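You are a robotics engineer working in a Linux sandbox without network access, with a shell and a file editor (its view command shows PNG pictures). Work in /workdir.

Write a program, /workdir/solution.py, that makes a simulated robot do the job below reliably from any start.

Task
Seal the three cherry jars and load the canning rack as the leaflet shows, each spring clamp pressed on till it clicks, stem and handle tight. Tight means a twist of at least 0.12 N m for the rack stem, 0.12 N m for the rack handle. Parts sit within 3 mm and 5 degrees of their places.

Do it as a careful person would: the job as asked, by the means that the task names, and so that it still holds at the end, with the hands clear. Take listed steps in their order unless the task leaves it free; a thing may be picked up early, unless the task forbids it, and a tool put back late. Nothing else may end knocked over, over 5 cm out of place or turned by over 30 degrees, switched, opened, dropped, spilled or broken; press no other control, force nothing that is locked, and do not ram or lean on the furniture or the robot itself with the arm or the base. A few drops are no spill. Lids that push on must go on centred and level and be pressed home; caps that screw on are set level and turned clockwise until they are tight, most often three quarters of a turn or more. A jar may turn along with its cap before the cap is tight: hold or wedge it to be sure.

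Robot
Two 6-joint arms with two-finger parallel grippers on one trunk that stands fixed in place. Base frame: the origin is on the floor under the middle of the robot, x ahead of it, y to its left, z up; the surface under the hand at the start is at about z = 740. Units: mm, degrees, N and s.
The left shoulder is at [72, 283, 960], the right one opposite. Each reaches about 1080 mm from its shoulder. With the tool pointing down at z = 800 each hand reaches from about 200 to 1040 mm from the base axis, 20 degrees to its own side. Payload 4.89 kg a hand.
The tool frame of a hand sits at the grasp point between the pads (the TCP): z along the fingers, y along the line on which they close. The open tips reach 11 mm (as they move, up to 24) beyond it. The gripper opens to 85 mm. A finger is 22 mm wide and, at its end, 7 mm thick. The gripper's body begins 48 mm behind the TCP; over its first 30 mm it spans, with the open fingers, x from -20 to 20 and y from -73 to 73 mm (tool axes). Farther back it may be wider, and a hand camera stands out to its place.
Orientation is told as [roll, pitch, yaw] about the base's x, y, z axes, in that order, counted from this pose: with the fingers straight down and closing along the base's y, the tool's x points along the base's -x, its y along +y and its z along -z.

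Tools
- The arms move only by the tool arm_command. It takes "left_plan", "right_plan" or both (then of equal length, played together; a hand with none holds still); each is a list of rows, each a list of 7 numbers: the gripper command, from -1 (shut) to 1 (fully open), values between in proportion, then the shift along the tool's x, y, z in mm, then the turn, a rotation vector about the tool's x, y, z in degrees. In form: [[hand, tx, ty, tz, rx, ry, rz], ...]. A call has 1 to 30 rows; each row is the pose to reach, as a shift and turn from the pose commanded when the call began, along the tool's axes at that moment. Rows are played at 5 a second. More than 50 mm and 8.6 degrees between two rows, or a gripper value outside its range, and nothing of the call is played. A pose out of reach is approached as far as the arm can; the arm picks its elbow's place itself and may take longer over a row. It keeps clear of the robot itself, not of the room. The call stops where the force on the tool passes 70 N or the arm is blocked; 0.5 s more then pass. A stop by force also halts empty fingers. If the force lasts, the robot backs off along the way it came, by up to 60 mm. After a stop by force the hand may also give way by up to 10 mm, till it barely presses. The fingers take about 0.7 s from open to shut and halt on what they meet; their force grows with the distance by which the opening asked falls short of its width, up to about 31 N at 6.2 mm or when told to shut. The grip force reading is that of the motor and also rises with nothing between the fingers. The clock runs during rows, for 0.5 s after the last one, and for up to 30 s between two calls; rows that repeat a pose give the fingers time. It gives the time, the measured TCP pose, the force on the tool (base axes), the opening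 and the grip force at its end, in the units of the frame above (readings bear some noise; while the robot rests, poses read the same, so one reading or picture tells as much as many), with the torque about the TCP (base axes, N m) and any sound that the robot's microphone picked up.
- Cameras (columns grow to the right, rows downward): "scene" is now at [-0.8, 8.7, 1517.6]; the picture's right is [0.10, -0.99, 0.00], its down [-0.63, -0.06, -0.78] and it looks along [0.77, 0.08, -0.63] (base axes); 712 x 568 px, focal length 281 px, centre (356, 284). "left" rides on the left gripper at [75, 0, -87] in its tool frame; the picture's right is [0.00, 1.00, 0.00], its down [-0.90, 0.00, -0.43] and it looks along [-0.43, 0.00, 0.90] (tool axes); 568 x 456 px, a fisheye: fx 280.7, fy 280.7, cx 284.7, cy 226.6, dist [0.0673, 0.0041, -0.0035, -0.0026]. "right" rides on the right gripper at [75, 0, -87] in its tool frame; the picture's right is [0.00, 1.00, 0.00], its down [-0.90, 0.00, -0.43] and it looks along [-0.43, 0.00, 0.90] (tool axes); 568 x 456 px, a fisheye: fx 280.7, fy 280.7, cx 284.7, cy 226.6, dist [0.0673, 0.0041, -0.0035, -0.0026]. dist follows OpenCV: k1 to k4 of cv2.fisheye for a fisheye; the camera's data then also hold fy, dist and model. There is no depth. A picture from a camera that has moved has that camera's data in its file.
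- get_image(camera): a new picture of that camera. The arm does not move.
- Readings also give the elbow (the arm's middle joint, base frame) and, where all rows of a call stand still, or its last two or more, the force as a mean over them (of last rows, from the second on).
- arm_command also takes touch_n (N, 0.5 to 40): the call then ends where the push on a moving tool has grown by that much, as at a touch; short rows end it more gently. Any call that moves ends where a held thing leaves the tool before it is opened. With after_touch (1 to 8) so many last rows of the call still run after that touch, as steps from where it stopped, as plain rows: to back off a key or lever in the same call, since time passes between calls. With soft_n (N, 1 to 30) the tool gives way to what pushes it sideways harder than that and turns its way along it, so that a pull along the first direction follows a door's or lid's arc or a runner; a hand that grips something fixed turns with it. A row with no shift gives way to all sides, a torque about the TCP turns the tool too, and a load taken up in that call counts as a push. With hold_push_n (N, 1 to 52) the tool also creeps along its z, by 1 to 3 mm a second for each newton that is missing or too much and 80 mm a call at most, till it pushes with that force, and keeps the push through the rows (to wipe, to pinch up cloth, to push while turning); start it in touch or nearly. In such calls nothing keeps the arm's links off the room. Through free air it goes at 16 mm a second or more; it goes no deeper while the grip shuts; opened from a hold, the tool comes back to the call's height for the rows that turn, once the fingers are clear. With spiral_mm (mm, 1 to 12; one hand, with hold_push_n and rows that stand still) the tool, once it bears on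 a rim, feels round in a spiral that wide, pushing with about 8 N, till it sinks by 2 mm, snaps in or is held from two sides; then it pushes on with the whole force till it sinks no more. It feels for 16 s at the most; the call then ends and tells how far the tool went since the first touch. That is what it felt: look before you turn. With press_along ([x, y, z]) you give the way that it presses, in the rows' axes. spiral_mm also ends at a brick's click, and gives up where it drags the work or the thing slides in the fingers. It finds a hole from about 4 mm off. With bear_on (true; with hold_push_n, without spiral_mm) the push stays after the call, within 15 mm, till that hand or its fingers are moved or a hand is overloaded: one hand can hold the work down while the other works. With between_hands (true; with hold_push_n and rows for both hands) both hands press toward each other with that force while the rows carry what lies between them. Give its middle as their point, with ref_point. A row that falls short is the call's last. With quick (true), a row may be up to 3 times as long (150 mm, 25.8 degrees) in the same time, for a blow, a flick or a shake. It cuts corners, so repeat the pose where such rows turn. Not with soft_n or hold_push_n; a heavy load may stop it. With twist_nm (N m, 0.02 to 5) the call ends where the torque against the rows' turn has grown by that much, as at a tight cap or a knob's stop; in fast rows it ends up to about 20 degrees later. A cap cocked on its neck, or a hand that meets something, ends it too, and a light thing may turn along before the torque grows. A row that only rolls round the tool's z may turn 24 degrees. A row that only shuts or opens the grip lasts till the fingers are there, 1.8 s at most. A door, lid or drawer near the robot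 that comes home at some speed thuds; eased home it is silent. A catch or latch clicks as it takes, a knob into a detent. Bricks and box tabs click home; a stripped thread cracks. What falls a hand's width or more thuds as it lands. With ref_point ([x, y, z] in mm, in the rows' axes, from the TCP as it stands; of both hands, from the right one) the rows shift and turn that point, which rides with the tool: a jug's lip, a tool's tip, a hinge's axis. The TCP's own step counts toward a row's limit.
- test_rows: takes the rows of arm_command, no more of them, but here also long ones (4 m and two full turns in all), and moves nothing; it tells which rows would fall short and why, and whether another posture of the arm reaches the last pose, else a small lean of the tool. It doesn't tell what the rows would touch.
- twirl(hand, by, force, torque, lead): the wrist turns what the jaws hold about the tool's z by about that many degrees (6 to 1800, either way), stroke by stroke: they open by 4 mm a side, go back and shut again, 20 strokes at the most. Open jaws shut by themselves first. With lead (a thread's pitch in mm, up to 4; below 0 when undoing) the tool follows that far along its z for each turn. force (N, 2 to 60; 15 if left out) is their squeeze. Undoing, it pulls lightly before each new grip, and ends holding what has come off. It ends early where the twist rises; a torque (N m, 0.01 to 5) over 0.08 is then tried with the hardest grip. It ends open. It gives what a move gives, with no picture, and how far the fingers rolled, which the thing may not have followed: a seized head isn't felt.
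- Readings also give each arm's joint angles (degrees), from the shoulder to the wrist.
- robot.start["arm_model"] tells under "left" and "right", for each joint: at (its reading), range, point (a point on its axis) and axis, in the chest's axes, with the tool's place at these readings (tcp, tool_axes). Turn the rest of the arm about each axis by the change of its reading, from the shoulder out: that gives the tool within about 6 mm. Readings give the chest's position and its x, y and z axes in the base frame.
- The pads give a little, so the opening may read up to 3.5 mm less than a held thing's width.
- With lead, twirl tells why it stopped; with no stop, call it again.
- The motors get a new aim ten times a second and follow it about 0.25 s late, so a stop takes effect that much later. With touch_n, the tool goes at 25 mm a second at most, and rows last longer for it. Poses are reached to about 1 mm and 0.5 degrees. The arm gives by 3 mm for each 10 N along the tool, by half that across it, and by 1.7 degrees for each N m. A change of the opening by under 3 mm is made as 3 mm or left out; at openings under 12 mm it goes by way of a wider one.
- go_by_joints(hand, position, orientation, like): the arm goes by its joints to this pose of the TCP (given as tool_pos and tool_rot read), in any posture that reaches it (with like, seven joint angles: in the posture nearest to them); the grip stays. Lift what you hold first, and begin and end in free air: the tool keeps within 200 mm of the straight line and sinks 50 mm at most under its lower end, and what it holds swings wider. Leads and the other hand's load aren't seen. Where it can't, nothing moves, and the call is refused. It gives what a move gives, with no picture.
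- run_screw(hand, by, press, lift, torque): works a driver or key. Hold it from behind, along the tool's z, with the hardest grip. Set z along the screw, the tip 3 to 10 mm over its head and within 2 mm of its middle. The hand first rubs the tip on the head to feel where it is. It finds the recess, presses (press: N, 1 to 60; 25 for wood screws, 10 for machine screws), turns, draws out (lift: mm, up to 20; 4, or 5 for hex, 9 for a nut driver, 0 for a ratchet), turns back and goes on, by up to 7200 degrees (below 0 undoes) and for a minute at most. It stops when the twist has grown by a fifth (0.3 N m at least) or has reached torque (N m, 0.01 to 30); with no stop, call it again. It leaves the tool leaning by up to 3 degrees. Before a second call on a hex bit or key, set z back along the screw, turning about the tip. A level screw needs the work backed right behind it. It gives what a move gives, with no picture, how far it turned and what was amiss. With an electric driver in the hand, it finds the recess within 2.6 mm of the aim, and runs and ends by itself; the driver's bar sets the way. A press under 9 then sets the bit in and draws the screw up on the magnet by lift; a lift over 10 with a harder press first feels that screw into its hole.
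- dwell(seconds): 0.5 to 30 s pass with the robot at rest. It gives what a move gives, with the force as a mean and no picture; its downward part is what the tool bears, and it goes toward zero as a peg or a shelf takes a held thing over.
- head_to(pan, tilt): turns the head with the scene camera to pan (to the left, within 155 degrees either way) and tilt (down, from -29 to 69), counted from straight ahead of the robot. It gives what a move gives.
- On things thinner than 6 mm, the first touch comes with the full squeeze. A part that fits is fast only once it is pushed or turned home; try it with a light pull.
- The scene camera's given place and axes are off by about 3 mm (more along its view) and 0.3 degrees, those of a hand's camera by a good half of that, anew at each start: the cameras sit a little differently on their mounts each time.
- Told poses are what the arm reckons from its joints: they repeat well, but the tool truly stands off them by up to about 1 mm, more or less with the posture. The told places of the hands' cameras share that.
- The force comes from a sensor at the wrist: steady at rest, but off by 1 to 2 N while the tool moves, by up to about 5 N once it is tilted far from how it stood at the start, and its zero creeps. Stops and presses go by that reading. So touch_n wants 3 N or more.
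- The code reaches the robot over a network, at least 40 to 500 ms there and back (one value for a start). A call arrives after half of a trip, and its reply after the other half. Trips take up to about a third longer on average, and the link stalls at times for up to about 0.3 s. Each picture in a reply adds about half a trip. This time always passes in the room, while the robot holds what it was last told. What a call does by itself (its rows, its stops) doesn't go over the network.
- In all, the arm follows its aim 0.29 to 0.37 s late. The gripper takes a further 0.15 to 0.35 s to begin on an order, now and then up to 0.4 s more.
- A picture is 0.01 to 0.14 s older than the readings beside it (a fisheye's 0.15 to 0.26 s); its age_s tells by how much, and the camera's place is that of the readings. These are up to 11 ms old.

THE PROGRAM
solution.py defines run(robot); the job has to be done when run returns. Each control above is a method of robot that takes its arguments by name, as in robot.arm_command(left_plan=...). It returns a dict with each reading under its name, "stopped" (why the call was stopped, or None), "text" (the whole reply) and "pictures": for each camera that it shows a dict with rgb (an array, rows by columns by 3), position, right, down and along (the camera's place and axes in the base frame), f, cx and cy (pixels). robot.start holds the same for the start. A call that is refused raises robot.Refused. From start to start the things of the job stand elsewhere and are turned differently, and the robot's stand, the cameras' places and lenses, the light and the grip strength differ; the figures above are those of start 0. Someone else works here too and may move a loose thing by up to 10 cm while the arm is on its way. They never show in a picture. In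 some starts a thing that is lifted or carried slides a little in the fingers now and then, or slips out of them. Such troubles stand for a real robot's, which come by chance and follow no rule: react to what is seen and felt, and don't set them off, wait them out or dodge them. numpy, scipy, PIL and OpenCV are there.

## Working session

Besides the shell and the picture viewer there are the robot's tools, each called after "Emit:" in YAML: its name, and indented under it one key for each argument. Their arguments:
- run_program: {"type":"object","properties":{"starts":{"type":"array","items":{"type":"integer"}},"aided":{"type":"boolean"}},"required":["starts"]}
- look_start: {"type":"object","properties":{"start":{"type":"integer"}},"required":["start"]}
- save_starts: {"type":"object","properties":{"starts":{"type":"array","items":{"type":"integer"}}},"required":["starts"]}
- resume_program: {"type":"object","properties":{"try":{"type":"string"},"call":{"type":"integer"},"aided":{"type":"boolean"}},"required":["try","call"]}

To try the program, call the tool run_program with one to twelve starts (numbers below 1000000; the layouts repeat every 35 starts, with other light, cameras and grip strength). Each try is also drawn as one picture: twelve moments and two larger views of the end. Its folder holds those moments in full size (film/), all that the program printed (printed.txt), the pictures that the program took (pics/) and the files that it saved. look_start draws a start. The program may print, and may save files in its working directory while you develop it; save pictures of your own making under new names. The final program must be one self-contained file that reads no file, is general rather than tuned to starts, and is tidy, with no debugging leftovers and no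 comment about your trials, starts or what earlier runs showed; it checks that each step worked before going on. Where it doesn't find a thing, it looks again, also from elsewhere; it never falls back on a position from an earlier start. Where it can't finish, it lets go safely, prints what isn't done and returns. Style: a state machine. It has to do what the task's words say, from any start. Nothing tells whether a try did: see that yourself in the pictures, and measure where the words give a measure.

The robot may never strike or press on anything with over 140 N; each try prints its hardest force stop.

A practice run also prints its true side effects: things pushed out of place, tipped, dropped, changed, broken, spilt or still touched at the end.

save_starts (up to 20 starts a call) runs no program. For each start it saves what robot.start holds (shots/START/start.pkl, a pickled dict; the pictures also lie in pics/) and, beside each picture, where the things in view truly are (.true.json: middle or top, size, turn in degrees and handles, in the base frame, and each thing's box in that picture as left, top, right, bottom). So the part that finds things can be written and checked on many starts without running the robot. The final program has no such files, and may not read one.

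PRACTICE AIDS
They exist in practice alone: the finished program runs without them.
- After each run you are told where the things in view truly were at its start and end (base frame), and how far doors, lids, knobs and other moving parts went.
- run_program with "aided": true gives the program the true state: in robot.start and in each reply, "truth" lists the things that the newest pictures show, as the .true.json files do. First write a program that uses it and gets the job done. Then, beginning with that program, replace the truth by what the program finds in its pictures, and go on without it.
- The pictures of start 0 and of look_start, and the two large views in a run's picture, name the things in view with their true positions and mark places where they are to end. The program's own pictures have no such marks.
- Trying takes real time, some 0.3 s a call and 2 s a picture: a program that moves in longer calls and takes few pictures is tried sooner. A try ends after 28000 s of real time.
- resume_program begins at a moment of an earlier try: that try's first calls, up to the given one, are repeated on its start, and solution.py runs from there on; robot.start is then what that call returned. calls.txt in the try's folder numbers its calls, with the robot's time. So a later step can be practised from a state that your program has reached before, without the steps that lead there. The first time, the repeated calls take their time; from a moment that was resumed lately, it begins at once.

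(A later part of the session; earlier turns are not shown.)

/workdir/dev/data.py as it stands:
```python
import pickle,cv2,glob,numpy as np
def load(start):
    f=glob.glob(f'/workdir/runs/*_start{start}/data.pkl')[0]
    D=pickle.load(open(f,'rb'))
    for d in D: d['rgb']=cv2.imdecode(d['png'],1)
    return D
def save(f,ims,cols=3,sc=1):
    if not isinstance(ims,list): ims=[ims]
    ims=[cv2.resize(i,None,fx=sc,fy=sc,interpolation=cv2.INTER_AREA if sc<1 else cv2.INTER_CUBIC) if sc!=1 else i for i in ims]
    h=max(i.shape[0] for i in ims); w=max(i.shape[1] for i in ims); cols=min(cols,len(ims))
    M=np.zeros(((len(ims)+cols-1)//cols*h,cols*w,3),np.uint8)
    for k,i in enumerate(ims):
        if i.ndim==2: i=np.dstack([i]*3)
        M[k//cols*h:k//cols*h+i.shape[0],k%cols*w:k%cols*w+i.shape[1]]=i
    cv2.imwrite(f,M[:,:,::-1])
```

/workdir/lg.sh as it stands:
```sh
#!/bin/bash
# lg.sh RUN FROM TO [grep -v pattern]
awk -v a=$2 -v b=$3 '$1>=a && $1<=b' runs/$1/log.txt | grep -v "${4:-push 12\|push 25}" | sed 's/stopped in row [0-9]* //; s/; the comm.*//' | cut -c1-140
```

```bash
cd /workdir && cat src/70_bench.py src/80_job.py
```

```text
# --------------------------------------------------------------------------- looking and handling

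STOCK = {'left': {JAR: 3, RING: 3, LID: 3}, 'right': {WHEEL: 1, HANDLE: 1, STEM: 1, CLAMP: 3}}
SWEEPS = (250, 0, 0), (200, 50, -50), (200, -20, 60)    # the camera's distance, and a shift of the views
HOVER = 65


class Bench:
    """What is known of the things on the table, and the moves that look at them and handle them."""

    def __init__(self, robot):
        self.arms = self.left, self.right = Arm(robot, 'left'), Arm(robot, 'right')
        self.active = None
        self.boards, self.rack = [], None
        self.loose = []         # parts seen on the table
        self.mounted = []       # parts on the rack, in the rack's frame
        self.sweeps = Counter()
        self.in_doubt = set()   # arms on whose side things are no longer where they were seen

    # ---- what stands where

    def on_rack(self, kind=None):
        return [part.carried_by(self.rack.p, self.rack.R) for part in self.mounted if kind in (None, part.kind)]

    def note_mounted(self, part):
        """Notes a part as being on the rack, in place of what was known of it."""
        part = part.within(self.rack.p, self.rack.R)
        same = [k for k, other in enumerate(self.mounted) if other.kind is part.kind and apart(other.p, part.p) < 25]
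        if same:
            self.mounted[same[0]] = part
        else:
            self.mounted.append(part)

    def relief(self, without=None):
        things = self.loose + ([self.rack] + self.on_rack() if self.rack else [])
        carried = {arm.load.kind for arm in self.arms if arm.load} & {RACK}
        return Relief(self.boards, [thing for thing in things if thing is not without and thing.kind not in carried])

    def free_place(self, candidates, radius):
        """The first of some places on the bare table with enough room round it, or else the roomiest."""
        taken = np.vstack([thing.place(thing.kind.skin) for thing in self.loose + self.boards + [self.rack]
                           if thing is not self.rack or radius < 100])
        return max(candidates, key=lambda place: min(radius, np.linalg.norm((taken - place)[:, :2], axis=1).min()))

    def spare_place(self, arm):
        """A place in front of an arm's board where a part can be put down and taken anew."""
        board = self.boards[arm is self.right]
        return self.free_place([board.p + vec(-x, y * arm.sign, 0) for x in (255, 290) for y in (0, 60, 120, -50)], 99)

    # ---- moving

    def use(self, arm):
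        """Makes room for an arm by parking the other."""
        for other in self.arms:
            if other is not arm and self.active is not arm:
                self.park(other)
        self.active = arm

    def park(self, arm):
        self.travel(arm, vec(420, 460 * arm.sign, 1000), tool_axes(0))

    def travel(self, arm, p, R, rest=0):
        """Goes to a pose, or as near over it as is free, high enough to clear all on the way."""
        relief = self.relief()
        poses = [(arm.p, arm.R)] + arm.line((arm.p, arm.R), (p, R), 15)
        shiftable = [thing for thing in self.loose if thing.kind is not STEM and any(apart(thing.p, q) < 220 for q, _ in poses)]
        floor = max([BOARD_TOP] + [thing.place(thing.kind.skin)[:, 2].max() for thing in shiftable]) + 10
        lowest, level = 0, 0
        for q, Q in poses:
            points = carried_points(arm, q, Q)
            lowest = q[2] + 14 - relief.headroom(points, 14)
            level = max(level, lowest, q[2] + floor - points[:, 2].min())
        p = at_height(p, max(p[2], lowest))
        if level > arm.p[2] + 2:
            arm.move(at_height(arm.p, level))
        if level > p[2] + 2:
            arm.move(at_height(p, level), R)
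        arm.move(p, R, rest=rest)

    # ---- looking

    def look(self, arm, point, distance=170, yaw=None):
        self.use(arm)
        self.travel(arm, *view_pose(arm, point, self.relief(), distance, yaw), rest=2)
        return arm.picture()

    def sweep(self, arm):
        """Pictures of an arm's side of the table, taken from other places each time."""
        distance, ahead, outward = SWEEPS[self.sweeps[arm] % len(SWEEPS)]
        self.sweeps[arm] += 1
        self.use(arm)
        arm.jaws(OPEN)
        xs = 470, 590, 710, 830, 930
        outer, inner = (470, 250) if arm is self.left else (-290, -70)
        points = [vec(x, outer, TABLE) for x in xs] + [vec(x, inner, TABLE) for x in xs[::-1]]
        return [self.look(arm, point + vec(ahead, outward * arm.sign, 0), distance, 0) for point in points]

    def take_stock(self, pictures):
        """Finds all the parts on one arm's side that are not yet on the rack."""
        stock = STOCK[pictures[0].arm.side]
        self.in_doubt.discard(pictures[0].arm)
        self.loose = [thing for thing in self.loose if thing.kind not in stock]
        for kind, count in stock.items():
            missing = count - len(self.on_rack(kind))
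            if missing:
                self.loose += find(kind, missing, pictures, self.boards, self.loose + [self.rack])

    def locate_rack(self, arm):
        """Finds the rack where it last was, or else round about. Returns the pictures that show it."""
        pictures = [self.look(arm, self.rack.p, 210)]
        rack = fit_rack(pictures, self.rack)
        for offsets in ([], [(-70, 0), (70, 0)], [(0, -90), (0, 90)]):
            if rack is None:
                pictures += [self.look(arm, self.rack.p + vec(x, y, 0), 280) for x, y in offsets]
                rack = spot_rack(pictures, self.rack.p - 240, self.rack.p + 240)
                rack = rack and fit_rack(pictures, rack)
        if rack is None:
            raise Failed('the rack is not to be seen')
        self.rack = posed(RACK, at_height(rack.p, PLATE_TOP), self.rack.yaw + wrap(rack.yaw - self.rack.yaw, 120))
        return pictures

    def calibrate(self, arm):
        """Finds how a hand's camera sits on its mount, from views of the rack's holes."""
        self.locate_rack(arm)
        views = (-150, 170), (-80, 200), (0, 150), (70, 200), (140, 160)
        pictures = [self.look(arm, self.rack.p + 25 * heading(2 * yaw), distance, yaw) for yaw, distance in views]
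        if not fit_rack(pictures, self.rack, calibrate=True):
            raise Failed(f'the {arm.side} camera does not make out the rack')

    def inspect(self, arm, kind):
        """Looks closely at the handiest part of a kind, and searches anew if none is where it was."""
        for _ in range(6):
            known = [thing for thing in self.loose if thing.kind is kind]
            if not known or arm in self.in_doubt:
                self.take_stock(self.sweep(arm))
                continue
            thing = min(known, key=lambda thing: apart(thing.p, self.rack.p) + 200 * (thing.p[0] > self.boards[0].p[0] - 220))
            self.use(arm)
            arm.jaws(OPEN)
            picture = self.look(arm, thing.middle, 190 if kind in (JAR, STEM, WHEEL) else 160)
            seen = self.look_anew(thing, [picture])
            if seen:
                return seen, picture
            self.in_doubt.add(arm)
        raise Failed(f'no {kind.name} is to be found')

    def look_anew(self, thing, pictures):
        """Brings a loose thing's pose up to date. None if the newest picture does not show it there."""
        seen = max(refit(thing, pictures, self.boards, 8), examine(thing.kind, thing.middle, thing.yaw, pictures, self.boards),
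                   key=score_of)
        self.loose.remove(thing)
        if agreement(seen, pictures[-1:]) < 0.85 * thing.kind.least_score:
            return None
        self.loose.append(seen)
        return seen

    # ---- taking and putting down

    def plan(self, arm, thing, goals, lean):
        """A grip that brings a thing to one of the goals, or else nearer to that: upright, or to where there is room.

        Returns the grip, and the thing's own direction that is then to point up on the table (None for the goals).
        """
        relief = self.relief(without=thing)
        options = grips(arm, thing, relief)
        if thing.tilt < 4 or thing.kind in (STEM, RING):
            for grip in options:
                if grip.hold.mounts and lean_at(grip.load, goals[0]) <= lean and best_goal(arm, grip.load, grip.hold, goals, relief):
                    return grip, None
        place = self.spare_place(arm)
        for upright in (True, False):
            ways = [(grip, up) for grip in options for up in ([Z] if upright else sideways(grip.load))]
            leans = [angle_between(grip.load.R @ up, -Z) for grip, up in ways]
            for k in np.argsort([grip.cost + 0.5 * lean for (grip, _), lean in zip(ways, leans)]):
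                grip, up = ways[k]
                if leans[k] < 58 and best_goal(arm, grip.load, grip.hold, stood_on(grip.load, place, up), relief):
                    return grip, up
        raise Failed(f'there is no room to take the {thing.kind.name}')

    def fetch(self, arm, kind, goals, lean=21):
        """Takes a part so that it can go to one of the goals, putting it down and taking it anew if need be."""
        for _ in range(6):
            thing, picture = self.inspect(arm, kind)
            pictures = [picture]
            grip, up = self.plan(arm, thing, goals, lean)
            for _ in range(3):
                arm.jaws(grip.hold.opening)
                self.travel(arm, grip.p + HOVER * Z, grip.R, rest=2)
                pictures.append(arm.picture())
                thing = self.look_anew(thing, pictures)
                if thing is None:
                    raise Failed(f'the {kind.name} is no longer where it was')
                last, (grip, up) = grip, self.plan(arm, thing, goals, lean)
                if grip.hold is last.hold and apart(grip.p, last.p) < 8 and angle_apart(grip.R, last.R) < 20:
                    break
            self.loose.remove(thing)
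            self.grasp(arm, grip)
            if up is None:
                return
            self.put_aside(arm, up)
        raise Failed(f'the {kind.name} cannot be taken the right way')

    def grasp(self, arm, grip):
        """Comes straight down on a grip, and shuts the fingers."""
        name = grip.load.kind.name
        if arm.width != grip.hold.opening:
            arm.jaws(grip.hold.opening)
        arm.move(at_height(grip.p, arm.p[2]), grip.R)
        if arm.feel_down(grip.p + 8 * Z, grip.R, 5, 5):
            raise Failed(f'the fingers met something on their way to the {name}')
        arm.line_up(grip.p + 8 * Z, grip.R, 0.5)
        if arm.feel_down(grip.p, grip.R) and arm.p[2] > grip.p[2] + 2:
            raise Failed(f'the fingers met something beside the {name}')
        thing = grip.load.carried_by(grip.p, grip.R)
        arm.jaws(0)
        if not max(1, grip.hold.width - 4.5) < arm.opening < grip.hold.width + 5:
            raise Failed(f'the fingers did not close on the {name}')
        arm.load, arm.hold = thing.within(arm.p, arm.R), grip.hold
        arm.load.p[1] = grip.load.p[1]

    def set_down(self, arm, goals):
        """Brings the load to one of some poses on the table and lets go of it there."""
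        goal = best_goal(arm, arm.load, arm.hold, goals, self.relief())
        if goal is None:
            raise Failed(f'there is no room to put the {arm.load.kind.name} down')
        p, R = tool_for(arm.load, goal)
        self.travel(arm, p, R)
        if not (arm.feel_down(p + 6 * Z, R, 5, 5) or arm.feel_down(p - 8 * Z, R, 1.5, 3.5)):
            raise Failed(f'the {arm.load.kind.name} does not meet the table')
        self.release(arm)
        return goal

    def put_aside(self, arm, up):
        self.loose.append(self.set_down(arm, stood_on(arm.load, self.spare_place(arm), up)))

    def release(self, arm):
        arm.jaws(arm.hold.opening)
        arm.move(arm.p + 20 * Z, step=10)
        arm.move(arm.p + (HOVER - 20) * Z, rest=2)


def sideways(load):
    """A load's own directions that may point up when it lies on its side."""
    if load.kind is CLAMP:
        return [Y, -Y]
    up = unit(np.cross(Z, load.R[1]))
    return [up, -up] if load.kind in (JAR, HANDLE) else []


# --------------------------------------------------------------------------- the job

class State(Enum):
    SURVEY = 'finding the things on the table'
    RACK = 'setting the rack within reach'
    CAMERAS = 'checking the cameras'
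    STEM = 'screwing the stem in'
    JARS = 'seating the jars'
    RINGS = 'laying the rings on'
    LIDS = 'putting the lids on'
    CLAMPS = 'pressing the clamps on'
    WHEEL = 'putting the wheel on'
    HANDLE = 'screwing the handle on'
    DONE = 'done'


# For each part: the height of its foot over the rack's plate as it is let go, and how much higher it would meet a rim.
HEIGHTS = {STEM: (10.5, 6.5), JAR: (-0.5, 11.5), RING: (66, 7.5), LID: (68, 6), CLAMP: (58.5, 21), WHEEL: (91.5, 21.5),
           HANDLE: (108, 5)}
FEELING_ROUND = np.vstack([np.zeros((1, 3)), circle(1.1, 0, 6), circle(2.2, 0, 9)])
TIGHT = 0.3     # N m


class Job:
    """The state machine: each state does one step, checks it, and names the state that follows."""
    first = State.SURVEY

    def __init__(self, robot):
        self.robot, self.bench = robot, Bench(robot)
        self.steps = {State.SURVEY: self.survey, State.RACK: self.bring_rack, State.CAMERAS: self.check_cameras,
                      State.STEM: self.screw_stem, State.JARS: self.seat_jar, State.RINGS: self.lay_ring,
                      State.LIDS: self.put_lid, State.CLAMPS: self.press_clamp, State.WHEEL: self.put_wheel,
                      State.HANDLE: self.screw_handle}

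    def run(self):
        state, failures = self.first, Counter()
        while state is not State.DONE:
            try:
                state = self.steps[state]()
            except (Failed, self.robot.Refused) as trouble:
                print(f'While {state.value}: {trouble}.')
                failures[state] += 1
                self.recover()
                if failures[state] > 2:
                    states = list(State)
                    print('Not done:', ', '.join(s.value for s in states[states.index(state):-1]))
                    break
        for arm in self.bench.arms:
            self.bench.park(arm)

    def recover(self):
        """Lets go of whatever the working hand holds, and lifts it clear."""
        bench, arm = self.bench, self.bench.active
        bench.in_doubt.add(arm)
        if arm.load:
            arm.move(arm.p + 30 * Z)
            bench.put_aside(arm, Z if arm.held.tilt < 50 else arm.held.R[2])
        else:
            arm.jaws(max(arm.width, arm.opening + 10))
            arm.move(arm.p + 50 * Z, step=15)

    # ---- states

    def survey(self):
        bench = self.bench
        sides = [bench.sweep(arm) for arm in (bench.right, bench.left)]
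        pictures = sides[0] + sides[1]
        boards = spot_boards(pictures)
        rack = spot_rack(pictures, (450, -250), (1050, 350))
        if not boards or not rack:
            raise Failed('the boards or the rack are not to be seen')
        bench.boards, bench.rack = boards, rack
        for side in sides:
            bench.take_stock(side)
        return State.RACK

    def bring_rack(self):
        """Sets the rack where both hands can stand upright over it, with one seat straight ahead."""
        bench = self.bench
        arm = min(bench.arms, key=lambda arm: apart(arm.base, bench.rack.p))
        bench.locate_rack(arm)
        middle = (bench.boards[0].p + bench.boards[1].p) / 2
        place = bench.free_place([middle + vec(-x, y, 0) for x in (220, 255, 290) for y in (0, -30, 30, -60, 60)], 150)
        goals = [posed(RACK, at_height(place, PLATE_TOP), yaw) for yaw in (0, 120, 240)]
        if apart(bench.rack.p, place) < 25 and abs(wrap(bench.rack.yaw, 120)) < 8:
            return State.CAMERAS
        relief = bench.relief(without=bench.rack)
        usable = (grip for grip in grips(arm, bench.rack, relief) if best_goal(arm, grip.load, grip.hold, goals, relief))
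        grip = next(usable, None)
        if grip is None:
            raise Failed('there is no room to take the rack')
        arm.jaws(grip.hold.opening)
        bench.travel(arm, grip.p + HOVER * Z, grip.R, rest=2)
        rack = fit_rack([arm.picture()], bench.rack)
        if rack is None:
            raise Failed('the rack is no longer where it was')
        grip.p += at_height(rack.p - bench.rack.p, 0)
        bench.grasp(arm, grip)
        bench.rack = bench.set_down(arm, goals)
        return State.RACK

    def check_cameras(self):
        for arm in self.bench.arms:
            self.bench.calibrate(arm)
        return State.STEM

    def screw_stem(self):
        arm = self.bench.right
        if not self.bench.on_rack(STEM):
            self.mount(arm, STEM, None, range(0, 360, 20), lean=56)
        self.screw(arm, STEM, 60)
        return State.JARS

    def seat_jar(self):
        return self.fill_seats(self.bench.left, JAR, lambda seat: range(0, 360, 15), State.JARS, State.RINGS)

    def lay_ring(self):
        return self.fill_seats(self.bench.left, RING, lambda seat: [120 * seat], State.RINGS, State.LIDS)

    def put_lid(self):
        return self.fill_seats(self.bench.left, LID, lambda seat: range(0, 360, 15), State.LIDS, State.CLAMPS)

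    def press_clamp(self):
        arm = self.bench.right
        across = 90
        following = self.fill_seats(arm, CLAMP, lambda seat: (across, across + 180), State.CLAMPS, State.WHEEL)
        self.press(arm, self.bench.on_rack(CLAMP)[-1])
        return following

    def put_wheel(self):
        self.mount(self.bench.right, WHEEL, None, range(30, 360, 60))
        return State.HANDLE

    def screw_handle(self):
        arm = self.bench.right
        if not self.bench.on_rack(HANDLE):
            self.mount(arm, HANDLE, None, range(0, 360, 20), lean=1)
        self.screw(arm, HANDLE, 36)
        return State.DONE

    # ---- fitting parts

    def fill_seats(self, arm, kind, yaws, state, following):
        seat = len(self.bench.on_rack(kind))
        self.mount(arm, kind, seat, yaws(seat))
        return state if seat < 2 else following

    def goals(self, kind, seat, yaws):
        """The poses that a part may have on the rack: on the stem, in a seat, or on that seat's jar."""
        rack = self.bench.rack
        place = rack.p if seat is None else rack.place(SEATS[seat]) if kind is JAR else self.bench.on_rack(JAR)[seat].p
        return [Thing(kind, at_height(place, PLATE_TOP + HEIGHTS[kind][0]), rack.R @ turn(Z, yaw)) for yaw in yaws]

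    def mount(self, arm, kind, seat, yaws, lean=21):
        """Fetches a part, lowers it into its place, lets go, and sees that it sits there."""
        bench = self.bench
        bench.fetch(arm, kind, self.goals(kind, seat, yaws), lean)
        pictures = bench.locate_rack(arm)
        goals = self.goals(kind, seat, yaws)
        goal = best_goal(arm, arm.load, arm.hold, goals, bench.relief())
        if goal is None:
            raise Failed(f'there is no room to fit the {kind.name}')
        yaws = [list(yaws)[goals.index(goal)]]
        p, R = tool_for(arm.load, goal)
        bench.travel(arm, p + (HEIGHTS[kind][1] + 15) * Z, R, rest=2)
        pictures.append(arm.picture())
        self.aim(arm, kind, seat, pictures)
        goal, = self.goals(kind, seat, yaws)
        self.insert(arm, goal)
        part = arm.held
        bench.release(arm)
        bench.note_mounted(goal)
        self.confirm(arm, goal)

    def aim(self, arm, kind, seat, pictures):
        bench = self.bench
        rack = fit_rack(pictures, bench.rack)
        if rack:
            bench.rack = posed(RACK, at_height(rack.p, PLATE_TOP), rack.yaw)
        if kind in (RING, LID, CLAMP):
            bench.note_mounted(fit(bench.on_rack(JAR)[seat], pictures, (1, 1, 0.05, 0.1, 0.1, 0.1), 4))

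    def insert(self, arm, goal):
        """Lowers the load into its place; where it meets a rim, it is lifted and tried a little beside."""
        rim = HEIGHTS[goal.kind][1]
        p, R = tool_for(arm.load, goal)
        arm.move(at_height(p, arm.p[2]), R)
        for offset in FEELING_ROUND:
            over = p + offset + (rim + 3) * Z
            if arm.p[2] < over[2]:
                arm.move(at_height(arm.p, over[2]), step=10)
            elif arm.feel_down(over, R, 5, 5):
                raise Failed(f'the {goal.kind.name} met something over its place')
            arm.line_up(over, R)
            arm.feel_down(p + offset - 4 * Z, R, 1.5)
            if arm.p[2] - p[2] > min(4, rim / 2) and goal.kind is not RING and not offset.any():
                arm.play([STILL] * 2, hold_push_n=10, spiral_mm=3.5, press_along=list(-arm.R[2]))
            if arm.p[2] - p[2] < min(4, rim / 2):
                return
        raise Failed(f'the {goal.kind.name} does not go into its place')

    def confirm(self, arm, goal):
        pictures = [arm.picture(), self.bench.look(arm, goal.middle)]
        return fit(goal, pictures, (3, 3, 3, 6, 6, 6), 6)

    def press(self, arm, clamp):
        """Presses a clamp down with shut fingers until it clicks."""
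        bench = self.bench
        arm.jaws(0)
        R = min((tool_axes(clamp.yaw + angle) for angle in (0, 180)), key=lambda R: abs(arm.roll(clamp.p, R)))
        p = clamp.place(29 * Z) + tip_reach(0) * Z
        bench.travel(arm, p, R)
        arm.line_up(p + 10 * Z, R, 0.6)
        if not arm.feel_down(p - 6 * Z, R):
            raise Failed('the fingers do not find the clamp')
        for push in (36, 51):
            arm.play([STILL] * 12, hold_push_n=push)
            if 'snap' in arm.text:
                arm.move(arm.p + 30 * Z, step=15)
                return
        raise Failed('the clamp does not click')

    def screw(self, arm, kind, period):
        """Turns a part clockwise, stroke by stroke, until it is tight."""
        part, = self.bench.on_rack(kind)
        hold = kind.holds[0]
        p = part.place(vec(*hold.point)) + (tip_reach(hold.width) - hold.depths[0]) * Z
        yaw = part.yaw
        arm.jaws(hold.opening)
        for stroke in range(9):
            start = min((tool_axes(yaw + angle) for angle in range(0, 360, period)),
                        key=lambda R: (arm.roll(p, R) + 166) % 360)
            if stroke == 0:
                self.bench.travel(arm, p, start)
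                if arm.feel_down(p, start, 4, 5):
                    raise Failed(f'the fingers met something on their way to the {kind.name}')
            else:
                arm.move(p, start)
            arm.line_up(p, start, 0.5)
            arm.jaws(0)
            if abs(arm.opening - hold.width) > 4:
                raise Failed(f'the fingers did not close on the {kind.name}')
            angles = np.linspace(0, 160 - arm.roll(arm.p, arm.R), 23)[1:]
            arm.play([(np.zeros(3), angle * Z) for angle in angles], hold_push_n=12, twist_nm=0.15)
            p, yaw = arm.p, bearing(-arm.R[:, 0])
            if ('torque' in arm.stopped or stroke > 4) and self.tighten(arm):
                arm.hold = hold
                self.bench.release(arm)
                return
            arm.jaws(hold.opening)
        raise Failed(f'the {kind.name} does not get tight')

    def tighten(self, arm):
        """Turns slowly on, pressing down so that the rack stays put. Tells whether the twist has grown tight."""
        for _ in range(12):
            arm.play([STILL] * 2 + [(np.zeros(3), 0.8 * Z)] * 3, hold_push_n=25)
            if arm.moment[2] > TIGHT:
                return True
        return False


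def run(robot):
    Job(robot).run()
```

```bash
cd /workdir && cat exp/dev.py dev/ed.py dev/h.py tab.py; ls runs | tail -12; ls runs/023_start1
```

```text
# ---- development logging
import pickle as _pk, time as _tm, traceback as _tb
np.set_printoptions(precision=1,suppress=True,linewidth=220)
class _D: calls=0; t=0; truth={}; pics=[]; f=None; job=None
def log(*a):
    if _D.f is None: _D.f=open('log.txt','w')
    print('%4d'%_D.calls,*[round(x,2) if isinstance(x,float) else x for x in a],file=_D.f,flush=True)
class _Spy:
    def __init__(s,r): s._r=r; s.start=r.start; s.Refused=r.Refused
    def __getattr__(s,n):
        def f(**k):
            r=getattr(s._r,n)(**k); _D.calls+=1; _D.t=r.get('time',0); _D.last=r
            if 'heard' in r.get('text',''): log('  HEARD',r['text'].split('heard')[1][:60].split('\n')[0])
            if r.get('stopped') and 'as much as was asked' not in r['stopped']: log('  STOP',r['stopped'][:80])
            return r
        return f
def _d(t): return 'None' if t is None else '%s %s t%.0f y%.0f s%.2f'%(t.kind.name,t.p,t.tilt,t.yaw,t.score)
def _wrap(cls,name,after=None,before=None):
    old=getattr(cls,name)
    def new(*a,**k):
        if before: before(*a,**k)
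        r=old(*a,**k)
        if after: after(r,*a,**k)
        return r
    setattr(cls,name,new)
def _pic(r,arm):
    d=dict(_D.last['pictures'][arm.side]); d.pop('rgb'); r.n=len(_D.pics)
    _D.pics.append(dict(data=d,side=arm.side,p=arm.p,R=arm.R,opening=arm.opening,lens=arm.lens,call=_D.calls,truth=_D.last.get('truth'),
        png=cv2.imencode('.jpg',r.rgb,[cv2.IMWRITE_JPEG_QUALITY,97,cv2.IMWRITE_JPEG_SAMPLING_FACTOR,cv2.IMWRITE_JPEG_SAMPLING_FACTOR_444])[1],
        held=arm.load and (arm.load.kind.name,arm.held.p,arm.held.R)))
_wrap(Arm,'picture',_pic)
_wrap(Bench,'take_stock',lambda r,b,P:log('stock',' '.join('%s%d'%(t.kind.name[:2],t.score*100) for t in b.loose if t.kind in STOCK[P[0].arm.side])))
_wrap(Bench,'calibrate',lambda r,b,a:log('lens',a.side,a.lens[:3],a.lens[3:]*10))
_wrap(Bench,'look_anew',lambda r,b,t,P:log(' seen #%d'%P[-1].n,_d(r) if r else 'NOT '+_d(t)))
_wrap(Bench,'grasp',lambda r,b,a,g:log(' grasped op %.1f'%a.opening,'err',a.p-g.p),lambda b,a,g:log('GRASP',g.load.kind.name,'hold',[h is g.hold for h in g.load.kind.holds].index(True),'lean %.0f cost %.0f roll %.0f'%(angle_between(g.R[:,2],-Z),g.cost,a.roll(g.p,g.R))))
_wrap(Bench,'release',None,lambda b,a:log(' release',_d(a.held) if a.load else a.p,'lean %.0f'%angle_between(a.R[:,2],-Z),'F',a.force))
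_wrap(Arm,'feel_down',lambda r,a,p,*x:r and log('  touch',a.held.p if a.load else a.p,'short %.1f'%(a.p[2]-p[2]),'F',a.force))
_wrap(Job,'confirm',lambda r,j,a,g:log(' confirm #%d'%(len(_D.pics)-1),_d(r),'d',r.p-g.p,'dyaw %.0f'%wrap(r.yaw-g.yaw)))
_wrap(Job,'insert',None,lambda j,a,g:log('INSERT #%d'%(len(_D.pics)-1),_d(g)))
def _aim(r,j,a,k,seat,P):
    h=a.held; s=fit(h,P[-1:],(4,.3,4,1,8,1),8,a.R)
    log(' inhand d',(s.p-h.p)@a.R,'r',turn_vector(s.R@h.R.T)@a.R,'s %.2f<-%.2f'%(s.score,agreement(h,P[-1:])),'rack',j.bench.rack.p[:2],'jar',j.bench.mounted[1+seat].p[:2]-SEATS[seat][:2] if k in(RING,LID,CLAMP) else '')
_wrap(Job,'aim',_aim)
def _play(r,a,poses,**o):
    if 'hold_push_n' in o: log('  push',o['hold_push_n'],'rows',len(poses),a.p,'roll %.0f'%a.roll(a.p,a.R),'F',a.force,'M',np.round(a.moment*100),'op %.1f'%a.opening,a.text[a.text.find('spiral')-20:][:150].split('\n')[0] if 'spiral_mm' in o else '')
_wrap(Arm,'play',_play)
_wrap(Job,'recover',None,lambda j:log('RECOVER',_tb.format_exc().strip().split('\n')[-1][-110:]))
_K={k.name:k for k in(JAR,RING,LID,CLAMP,WHEEL,HANDLE,STEM,RACK)}; _CK={}
def _ck(job,st):
    b=job.bench; e=lambda L:[(t.kind.name,t.p,t.R) for t in L]
    _CK[_D.calls]=dict(state=st.name,boards=e(b.boards),rack=b.rack and e([b.rack]),loose=e(b.loose),mounted=e(b.mounted),lens=[a.lens for a in b.arms],width=[a.width for a in b.arms],active=b.active and b.active.side,
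        more={k:v for k,v in vars(job).items() if k not in('robot','bench','steps')})
    _pk.dump(_CK,open('ck.pkl','wb')); log('==',st.name,'t %.0f'%_D.t)
RESUME=None
def run(robot):
    job=_D.job=Job(_Spy(robot))
    for st,f in list(job.steps.items()): job.steps[st]=lambda st=st,f=f:(_ck(job,st),f())[1]
    if RESUME:
        import glob; c=_pk.load(open(glob.glob('/workdir/runs/%s/ck.pkl'%RESUME[0])[0],'rb'))[RESUME[1]]; b=job.bench; u=lambda L:[Thing(_K[n],p,R) for n,p,R in L]
        b.boards=[Thing(k,p,R) for k,(n,p,R) in zip((BOARD,PARTS_BOARD),c['boards'])]; b.rack=u(c['rack'])[0]; b.loose=u(c['loose']); b.mounted=u(c['mounted'])
        for a,l,w in zip(b.arms,c['lens'],c['width']):
            a.lens,a.width=l,w
            if a.side==c['active']: b.active=a
        vars(job).update(c['more']); job.first=State[c['state']]; _D.calls=RESUME[1]
    try: job.run()
    finally:
        log('END t %.0f pics %d cpu %.0f'%(_D.t,len(_D.pics),_tm.process_time())); _pk.dump(_D.pics,open('pics.pkl','wb'))
def sub(f,a,b):
    import glob
    f=glob.glob('/workdir/src/%s*.py'%f)[0] if not f.endswith('.py') else f
    s=open(f).read(); assert s.count(a)==1,(f,a,s.count(a)); open(f,'w').write(s.replace(a,b))
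import glob,types,time,pickle,os,sys
for f in sorted(glob.glob('/workdir/src/[1-6]*.py')): exec(compile(open(f).read(),f,'exec'))
from data import load,save
np.set_printoptions(precision=1,suppress=True,linewidth=200)
STARTS=[35,36,37,39,42,43,45,50,52,54,55,56,57,63]
LENS=pickle.load(open('/workdir/dev/lens.pkl','rb')) if os.path.exists('/workdir/dev/lens.pkl') else {}
def pics(s,cal=True):
    out=[]; arms={k:types.SimpleNamespace(side=k,lens=LENS.get((s,k),np.zeros(6)) if cal else np.zeros(6)) for k in('left','right')}
    for d in load(s):
        a=arms[d['side']]; a.p,a.R,a.opening=d['p'],d['R'],d['opening']
        P=Picture(d,a); P.tag=d['tag']; P.truth=d['truth']; P.side=d['side']; out.append(P)
    return out
def truths(P,name):
    T=[]
    for p in P:
        for t in p.truth:
            if t['name']==name and all(apart(t['centre'],u['centre'])>6 for u in T): T.append(t)
    return T
def u8(a,sc=255): return np.clip(np.squeeze(a)*sc,0,255).astype(np.uint8)
def overlay(thing,p,half=50,size=200,draw=True):
    uv=p.project(thing.middle); h=half*p.focal[0]/np.linalg.norm(thing.middle-p.position); k=size/2/h
    im=cv2.warpAffine(p.rgb,np.array([[1/k,0,uv[0]-h],[0,1/k,uv[1]-h]]),(size,size),flags=cv2.INTER_CUBIC|cv2.WARP_INVERSE_MAP)
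    c=edge_candidates(thing,p,3) if draw else None
    if c:
        g=(c[3]*np.exp(-.5*(c[2]/c[4])**2)).max(1)
        for q,v in zip((p.project(c[0])-uv+h)*k,g): cv2.circle(im,(int(round(q[0])),int(round(q[1]))),1 if size>260 else 0,(0,255,0) if v>.3 else (0,80,255),-1)
    cv2.putText(im,'%.2f t%d'%(thing.score,thing.tilt),(2,11),0,.4,(255,0,255),1)
    return im
import json,pickle,sys
for s in range(35):
    seen={}
    for c in ['scene','left','right']:
        for t in json.load(open(f'shots/{s}/pics/000_{c}.true.json'))['things']:
            seen[(t['name'],tuple(t['centre']))]=t
    d=pickle.load(open(f'shots/{s}/start.pkl','rb'))
    print('==',s,d['left_tool_pos'],d['right_tool_pos'],d['chest position'],d['head pan, tilt'])
    for nm in ['canning rack','cherry jar','rubber ring','glass lid','spring clamp','retainer wheel','rack stem','rack handle']:
        print('  ',nm[-6:], ' | '.join('%d,%d,%d y%d t%d'%(*t['centre'],t['yaw'],t['tilt']) for k,t in seen.items() if k[0]==nm))
    oth=set(k[0] for k in seen)-set(['canning rack','cherry jar','rubber ring','glass lid','spring clamp','retainer wheel','rack stem','rack handle'])
    if oth: print('OTHER',oth)
020_start50
020_start52
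020_start54
020_start55
020_start56
020_start57
020_start63
021_start6
022_start6
023_start1
023_start19
023_start6
calls.txt
ck.pkl
film
film.png
log.txt
pics
pics.pkl
printed.txt
solution.py
```

```bash
cd /workdir && ./lg.sh 023_start1 0 2000 "push 12\|push 25\| seen \|stock" | cut -c1-170 | tail -150; cat runs/023_start1/printed.txt | tail -30
```

```text
 350 INSERT #70 jar [576.7  55.9 746.5] t0 y-14 s0.00
 353   touch [576.3  55.6 753.7] short 11.2 F [ 0.3 -1.6 -0.9]
 354   push 10 rows 2 [571.   56.  818.5] roll -7 F [-1.5 -9.7  8.3] M [15. -4.  3.] op 54.8 n, tilt: [-4.8, 38.5]
 361   touch [578.9  56.4 753.9] short 11.4 F [ 0.2 -1.9 -0.7]
 368   touch [577.5  56.8 753.5] short 11.0 F [ 0.6 -1.8 -1.1]
 374   touch [575.8  57.2 762. ] short 19.5 F [ 1.3 -2.6 -1.2]
 386   touch [571.4  55.8 753.3] short 10.8 F [-0.1 -1.7 -1.3]
 392   touch [576.6  54.6 762.6] short 20.1 F [-2.5 -0.9  0.4]
 393   touch [577.5  54.3 763.3] short 2.3 F [ 0.  -1.1 -0.7]
 393 RECOVER <run_path>.Failed: the jar met something over its place
 399   touch [570.1 303.7 746.4] short 14.3 F [ 0.3 -1.6 -1.5]
 399  release jar [570.1 303.7 746.4] t0 y6 s0.00 lean 0 F [ 0.3 -1.6 -1.5]
 402 == JARS t 693
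 429 GRASP jar hold 0 lean 0 cost 8 roll 2
 433  grasped op 54.4 err [-0.   0.2 -0.3]
 441  inhand d [ 0.2 -0.3  1.5] r [-0.2  2.3 -0.1] s 0.42<-0.35 rack [600.9   9. ] jar 
 441 INSERT #84 jar [573.   55.2 746.5] t0 y-29 s0.00
 444   touch [573.2  55.7 746.9] short 4.4 F [ 0.2 -2.2 -1.6]
 444  release jar [573.2  55.7 746.9] t0 y-29 s0.00 lean 0 F [ 0.2 -2.2 -1.6]
 451  confirm #86 jar [573.8  55.8 746.7] t1 y-28 s0.51 d [0.8 0.6 0.2] dyaw 1
 451 == JARS t 0
 458 GRASP jar hold 0 lean 0 cost 8 roll 38
 464  grasped op 55.6 err [0.1 0.4 0.1]
 465   HEARD : thud
 465   STOP (left hand): the held thing left the tool
 465 RECOVER <run_path>.Failed: the jar slipped out of the fingers
 467 == JARS t 815
 494 GRASP jar hold 0 lean 0 cost 8 roll 8
 501  grasped op 55.2 err [-0.1 -0.2  0.5]
 508  inhand d [-0.  -0.1  1.5] r [-0.2  2.4  0. ] s 0.43<-0.41 rack [601.    9.3] jar 
 508 INSERT #102 jar [574.9 -38.  746.5] t0 y1 s0.00
 511   touch [574.6 -38.1 749.5] short 7.0 F [-0.1 -3.2 -2. ]
 511  release jar [574.6 -38.1 749.5] t0 y1 s0.00 lean 1 F [-0.1 -3.2 -2. ]
 519  confirm #104 jar [574.1 -38.6 744.8] t2 y4 s0.48 d [-0.8 -0.7 -1.7] dyaw 2
 519 == JARS t 0
 526 GRASP jar hold 1 lean 45 cost 36 roll -66
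 531  grasped op 50.8 err [ 0.1  0.3 -0.4]
 536   touch [569.9 304.  740.7] short 8.6 F [ 2.9 -2.3 -1.1]
 536  release jar [569.9 304.  740.7] t0 y146 s0.00 lean 43 F [ 2.9 -2.3 -1.1]
 545 GRASP jar hold 0 lean 0 cost 8 roll -58
 549  grasped op 54.4 err [0.4 0.1 0.7]
 556  inhand d [ 4.1 -0.2  0.2] r [0.3 5.7 0. ] s 0.40<-0.40 rack [600.8   8.8] jar 
 556 INSERT #110 jar [654.8   9.9 746.5] t0 y121 s0.00
 559   touch [655.2   9.3 747.2] short 4.7 F [ 0.8 -2.6 -1.8]
 559  release jar [655.2   9.3 747.2] t0 y121 s0.00 lean 1 F [ 0.8 -2.6 -1.8]
 565  confirm #112 jar [652.9  10.9 746.3] t3 y121 s0.55 d [-1.9  1.  -0.2] dyaw -0
 565 == RINGS t 0
 571 GRASP ring hold 0 lean 0 cost 12 roll 2
 575  grasped op 10.0 err [-0.1  0.  -0.5]
 582  inhand d [-0.3 -0.   0.2] r [0.  5.9 0. ] s 0.30<-0.20 rack [601.    8.8] jar [0.3 0.3]
 582 INSERT #116 ring [572.7  55.1 813. ] t0 y121 s0.00
 588   touch [572.6  55.2 814.1] short 4.9 F [ 0.9 -1.8  2.4]
 588  release ring [572.6  55.2 814.1] t0 y121 s0.00 lean 1 F [ 0.9 -1.8  2.4]
 595  confirm #118 ring [572.3  54.6 812. ] t1 y121 s0.73 d [-0.5 -0.5 -1. ] dyaw 0
 595 == RINGS t 0
 602 GRASP ring hold 0 lean 0 cost 12 roll 1
 610  grasped op 10.0 err [-0.2  0.   0.3]
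 617  inhand d [0.7 0.  1. ] r [ 0.   4.1 -0. ] s 0.36<-0.21 rack [600.7   8.7] jar [-0.6  1. ]
 617 INSERT #122 ring [574.1 -39.6 813. ] t0 y-119 s0.00
 630   touch [573.5 -39.6 813.3] short 4.4 F [ 0.8 -2.7  1.6]
 630  release ring [573.5 -39.6 813.3] t0 y-119 s0.00 lean 0 F [ 0.8 -2.7  1.6]
 637  confirm #124 ring [573.9 -38.8 812.5] t1 y-119 s0.67 d [-0.2  0.8 -0.5] dyaw -0
 637 == RINGS t 0
 644 GRASP ring hold 0 lean 0 cost 12 roll 2
 648  grasped op 10.0 err [0.  0.1 0.1]
 654  inhand d [ 0.4 -0.   0.8] r [ 0.   3.7 -0. ] s 0.32<-0.07 rack [601.    8.9] jar [-0.5 -1.5]
 654 INSERT #128 ring [656.6  10.2 813. ] t0 y1 s0.00
 657   touch [656.8  10.1 813. ] short 3.9 F [ 0.1 -2.1  0.6]
 657  release ring [656.8  10.1 813. ] t0 y1 s0.00 lean 0 F [ 0.1 -2.1  0.6]
 664  confirm #130 ring [655.5  10.  811.7] t1 y2 s0.63 d [-1.  -0.2 -1.3] dyaw 0
 664 == LIDS t 0
 671 GRASP lid hold 0 lean 0 cost 8 roll 144
 676  grasped op 56.0 err [-0.2  0.5  0.7]
 684  inhand d [ 0.8 -0.1  0.1] r [-0.2 -0.4  0. ] s 0.68<-0.41 rack [601.    9.1] jar [0.8 1.2]
 684 INSERT #134 lid [571.7  55.4 815. ] t0 y46 s0.00
 687   touch [571.8  55.4 815.7] short 4.7 F [ 1.2 -3.   0.5]
 687  release lid [571.8  55.4 815.7] t0 y46 s0.00 lean 0 F [ 1.2 -3.   0.5]
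 693  confirm #136 lid [571.5  55.9 815. ] t2 y48 s0.65 d [-0.2  0.5 -0. ] dyaw 1
 693 == LIDS t 0
 724 GRASP lid hold 0 lean 0 cost 8 roll -4
 729  grasped op 56.0 err [-0.3  0.   0.5]
 736  inhand d [ 0.4  0.  -0.1] r [-0.2 -0.7  0. ] s 0.64<-0.57 rack [600.9   9. ] jar [-0.8  1. ]
 736 INSERT #151 lid [574.3 -39.5 815. ] t0 y1 s0.00
 748   touch [574.  -39.  815.1] short 4.1 F [-0.3 -2.4  1.2]
 748  release lid [574.  -39.  815.1] t0 y1 s0.00 lean 0 F [-0.3 -2.4  1.2]
 754  confirm #153 lid [574.4 -39.1 814.8] t2 y2 s0.62 d [ 0.   0.4 -0.2] dyaw 1
 754 == LIDS t 0
 761 GRASP lid hold 0 lean 0 cost 8 roll -20
 770  grasped op 55.6 err [-0.1 -0.2  0.2]
 776  inhand d [-0.4 -0.   2.9] r [-0.  4.  0.] s 0.64<-0.59 rack [600.8   8.9] jar [-1.1 -1.7]
 776 INSERT #157 lid [656.8   9.8 815. ] t0 y1 s0.00
 783   touch [656.8   9.7 815.2] short 4.2 F [-0.1 -1.8  1.2]
 783  release lid [656.8   9.7 815.2] t0 y1 s0.00 lean 1 F [-0.1 -1.8  1.2]
 789  confirm #159 lid [657.5   9.9 814.8] t3 y-0 s0.58 d [ 0.7  0.1 -0.2] dyaw -1
 789 == CLAMPS t 0
 796 GRASP clamp hold 1 lean 55 cost 54 roll 63
 800  grasped op 61.6 err [-0.2 -0.6  0. ]
 805   touch [ 568.9 -285.4  741. ] short 8.6 F [ 0.7 -1.4  0.1]
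 805  release clamp [ 568.9 -285.4  741. ] t0 y30 s0.00 lean 35 F [ 0.7 -1.4  0.1]
 814 GRASP clamp hold 0 lean 0 cost 8 roll -30
 818  grasped op 14.0 err [-0.2  0.2 -0.2]
 824  inhand d [-0.4 -0.1 -2. ] r [-0.4 -1.5 -0.9] s 0.54<-0.32 rack [602.5   8.6] jar [1.1 0.2]
 824 INSERT #165 clamp [574.4  55.9 805.5] t0 y31 s0.00
 828   touch [574.7  55.6 803. ] short 1.5 F [-0.1  0.   0.7]
 828  release clamp [574.7  55.6 803. ] t0 y31 s0.00 lean 0 F [-0.1  0.   0.7]
 834  confirm #167 clamp [574.4  54.3 804.6] t1 y31 s0.78 d [ 0.  -1.6 -0.9] dyaw 0
 841   touch [574.6  55.7 858.5] short 5.7 F [ 0.3 -0.1  0.4]
 842   HEARD : snap
 842   push 36 rows 12 [576.   56.4 856. ] roll 1 F [-3.1 -3.7 36.2] M [ 7. -5. -2.] op 0.0 
 843 == CLAMPS t 1391
 851 GRASP clamp hold 2 lean 6 cost 31 roll 61
 855  grasped op 6.4 err [ 0.1 -0.1  0.4]
 860   touch [ 550.5 -296.1  746.6] short 7.3 F [-0.6 -0.4 -0.1]
 860  release clamp [ 550.5 -296.1  746.6] t90 y120 s0.00 lean 2 F [-0.6 -0.4 -0.1]
 869 GRASP clamp hold 1 lean 45 cost 36 roll -14
 882  grasped op 61.6 err [-0.2 -0.1  0.7]
 887   touch [ 569.2 -285.9  742.5] short 10.1 F [1.3 0.3 0.1]
 887  release clamp [ 569.2 -285.9  742.5] t0 y150 s0.00 lean 45 F [1.3 0.3 0.1]
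 896 GRASP clamp hold 0 lean 0 cost 8 roll 30
 905  grasped op 14.0 err [-0.2 -0.2 -0.6]
 911  inhand d [ 0.4 -0.1  1. ] r [-0.5 -1.4 -1.1] s 0.56<-0.17 rack [603.5   9. ] jar [-0.3  1.3]
 911 INSERT #175 clamp [576.  -39.  805.5] t0 y-149 s0.00
 921   touch [575.7 -38.8 806.9] short 5.4 F [ 0.5 -0.4  1.8]
 921  release clamp [575.7 -38.8 806.9] t0 y-150 s0.00 lean 0 F [ 0.5 -0.4  1.8]
 927  confirm #177 clamp [575.3 -40.2 803.2] t1 y-150 s0.77 d [-0.7 -1.2 -2.3] dyaw -1
 931   touch [575.6 -38.9 858.4] short 5.6 F [-0.7 -1.2  0.9]
 932   HEARD : snap
 932   push 36 rows 12 [577.6 -37.7 856.2] roll -6 F [-4.8 -3.7 36. ] M [ 17. -21.   1.] op 0.0 
 933 == CLAMPS t 1525
 940 GRASP clamp hold 1 lean 0 cost 14 roll -32
 945  grasped op 61.6 err [-0.4 -0.   0. ]
 950   touch [ 552.3 -298.4  747.2] short 7.8 F [-0.3 -0.2 -0.2]
 950  release clamp [ 552.3 -298.4  747.2] t90 y130 s0.00 lean 0 F [-0.3 -0.2 -0.2]
 959 GRASP clamp hold 1 lean 45 cost 36 roll -23
 963  grasped op 61.2 err [ 0.3 -0.1  0.3]
 968   touch [ 568.6 -285.3  740.8] short 8.4 F [-0.1 -0.2  0. ]
 968  release clamp [ 568.6 -285.3  740.8] t0 y150 s0.00 lean 45 F [-0.1 -0.2  0. ]
 977 GRASP clamp hold 0 lean 0 cost 8 roll 30
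 981  grasped op 14.0 err [-0.3 -0.6 -0. ]
 987  inhand d [ 0.3 -0.   1.1] r [-0.3 -1.6 -0.5] s 0.60<-0.24 rack [602.7   8.9] jar [-0.5 -1.2]
 987 INSERT #185 clamp [658.    9.6 805.5] t0 y-149 s0.00
 990   touch [658.    9.3 807.1] short 5.6 F [ 0.  -0.1  0.3]
 990  release clamp [658.    9.3 807.1] t0 y-149 s0.00 lean 0 F [ 0.  -0.1  0.3]
 996  confirm #187 clamp [656.8   7.8 804.5] t2 y-150 s0.76 d [-1.3 -1.8 -1. ] dyaw -0
1000   touch [658.3  10.  859.4] short 6.6 F [ 0.2 -1.   0.9]
1001   push 36 rows 12 [660.7  11.6 855.7] roll -5 F [-3.4 -0.9 34.3] M [ 14. -18.   3.] op 0.0 
1002   push 51 rows 12 [661.8  12.4 855.3] roll -5 F [-4.3 -2.5 51.7] M [ 10. -16.   3.] op 0.0 
1002 RECOVER <run_path>.Failed: the clamp does not click
1004   HEARD : snap
1004 END t 1641 pics 188 cpu 225
    self.press(arm, self.bench.on_rack(CLAMP)[-1])
    ~~~~~~~~~~^^^^^^^^^^^^^^^^^^^^^^^^^^^^^^^^^^^^
  File "solution.py", line 1660, in press
    raise Failed('the clamp does not click')
<run_path>.Failed: the clamp does not click

During handling of the above exception, another exception occurred:

Traceback (most recent call last):
  File "solution.py", line 1769, in run
    try: job.run()
         ~~~~~~~^^
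  File "solution.py", line 1482, in run
    self.recover()
    ~~~~~~~~~~~~^^
  File "solution.py", line 1726, in new
    r=old(*a,**k)
  File "solution.py", line 1499, in recover
    arm.move(arm.p + 50 * Z, step=15)
    ~~~~~~~~^^^^^^^^^^^^^^^^^^^^^^^^^
  File "solution.py", line 181, in move
    if not self.glide(p, R, **options):
           ~~~~~~~~~~^^^^^^^^^^^^^^^^^
  File "solution.py", line 177, in glide
    raise Failed(f'the {self.side} arm does not reach {np.round(p)}')
<run_path>.Failed: the right arm does not reach [663.  13. 910.]
```

```bash
cd /workdir && tail -8 runs/023_start1/calls.txt | cut -c1-600; ls runs/023_start1/film; head -c 1500 runs/023_start1/printed.txt
```

```text
997 1625.8 s arm_command
998 1627.0 s arm_command
999 1627.9 s arm_command
1000 1630.4 s arm_command
1001 1633.5 s arm_command
1002 1636.6 s arm_command
1003 1639.6 s arm_command
1004 1641.1 s arm_command
00_0s.png
01_49s.png
02_112s.png
03_185s.png
04_264s.png
05_408s.png
06_562s.png
07_833s.png
08_974s.png
09_1200s.png
10_1404s.png
11_1641s.png
While setting the rack within reach: the rack slipped out of the fingers.
While screwing the stem in: the stem met something over its place.
While seating the jars: the jar met something over its place.
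While seating the jars: the jar slipped out of the fingers.
While pressing the clamps on: the clamp does not click.
Traceback (most recent call last):
  File "solution.py", line 1478, in run
    state = self.steps[state]()
  File "solution.py", line 1761, in <lambda>
    for st,f in list(job.steps.items()): job.steps[st]=lambda st=st,f=f:(_ck(job,st),f())[1]
                                                                                     ~^^
  File "solution.py", line 1566, in press_clamp
    self.press(arm, self.bench.on_rack(CLAMP)[-1])
    ~~~~~~~~~~^^^^^^^^^^^^^^^^^^^^^^^^^^^^^^^^^^^^
  File "solution.py", line 1660, in press
    raise Failed('the clamp does not click')
<run_path>.Failed: the clamp does not click

During handling of the above exception, another exception occurred:

Traceback (most recent call last):
  File "solution.py", line 1769, in run
    try: job.run()
         ~~~~~~~^^
  File "solution.py", line 1482, in run
    self.recover()
    ~~~~~~~~~~~~^^
  File "solution.py", line 1726, in new
    r=old(*a,**k)
  File "solution.py", line 149
```

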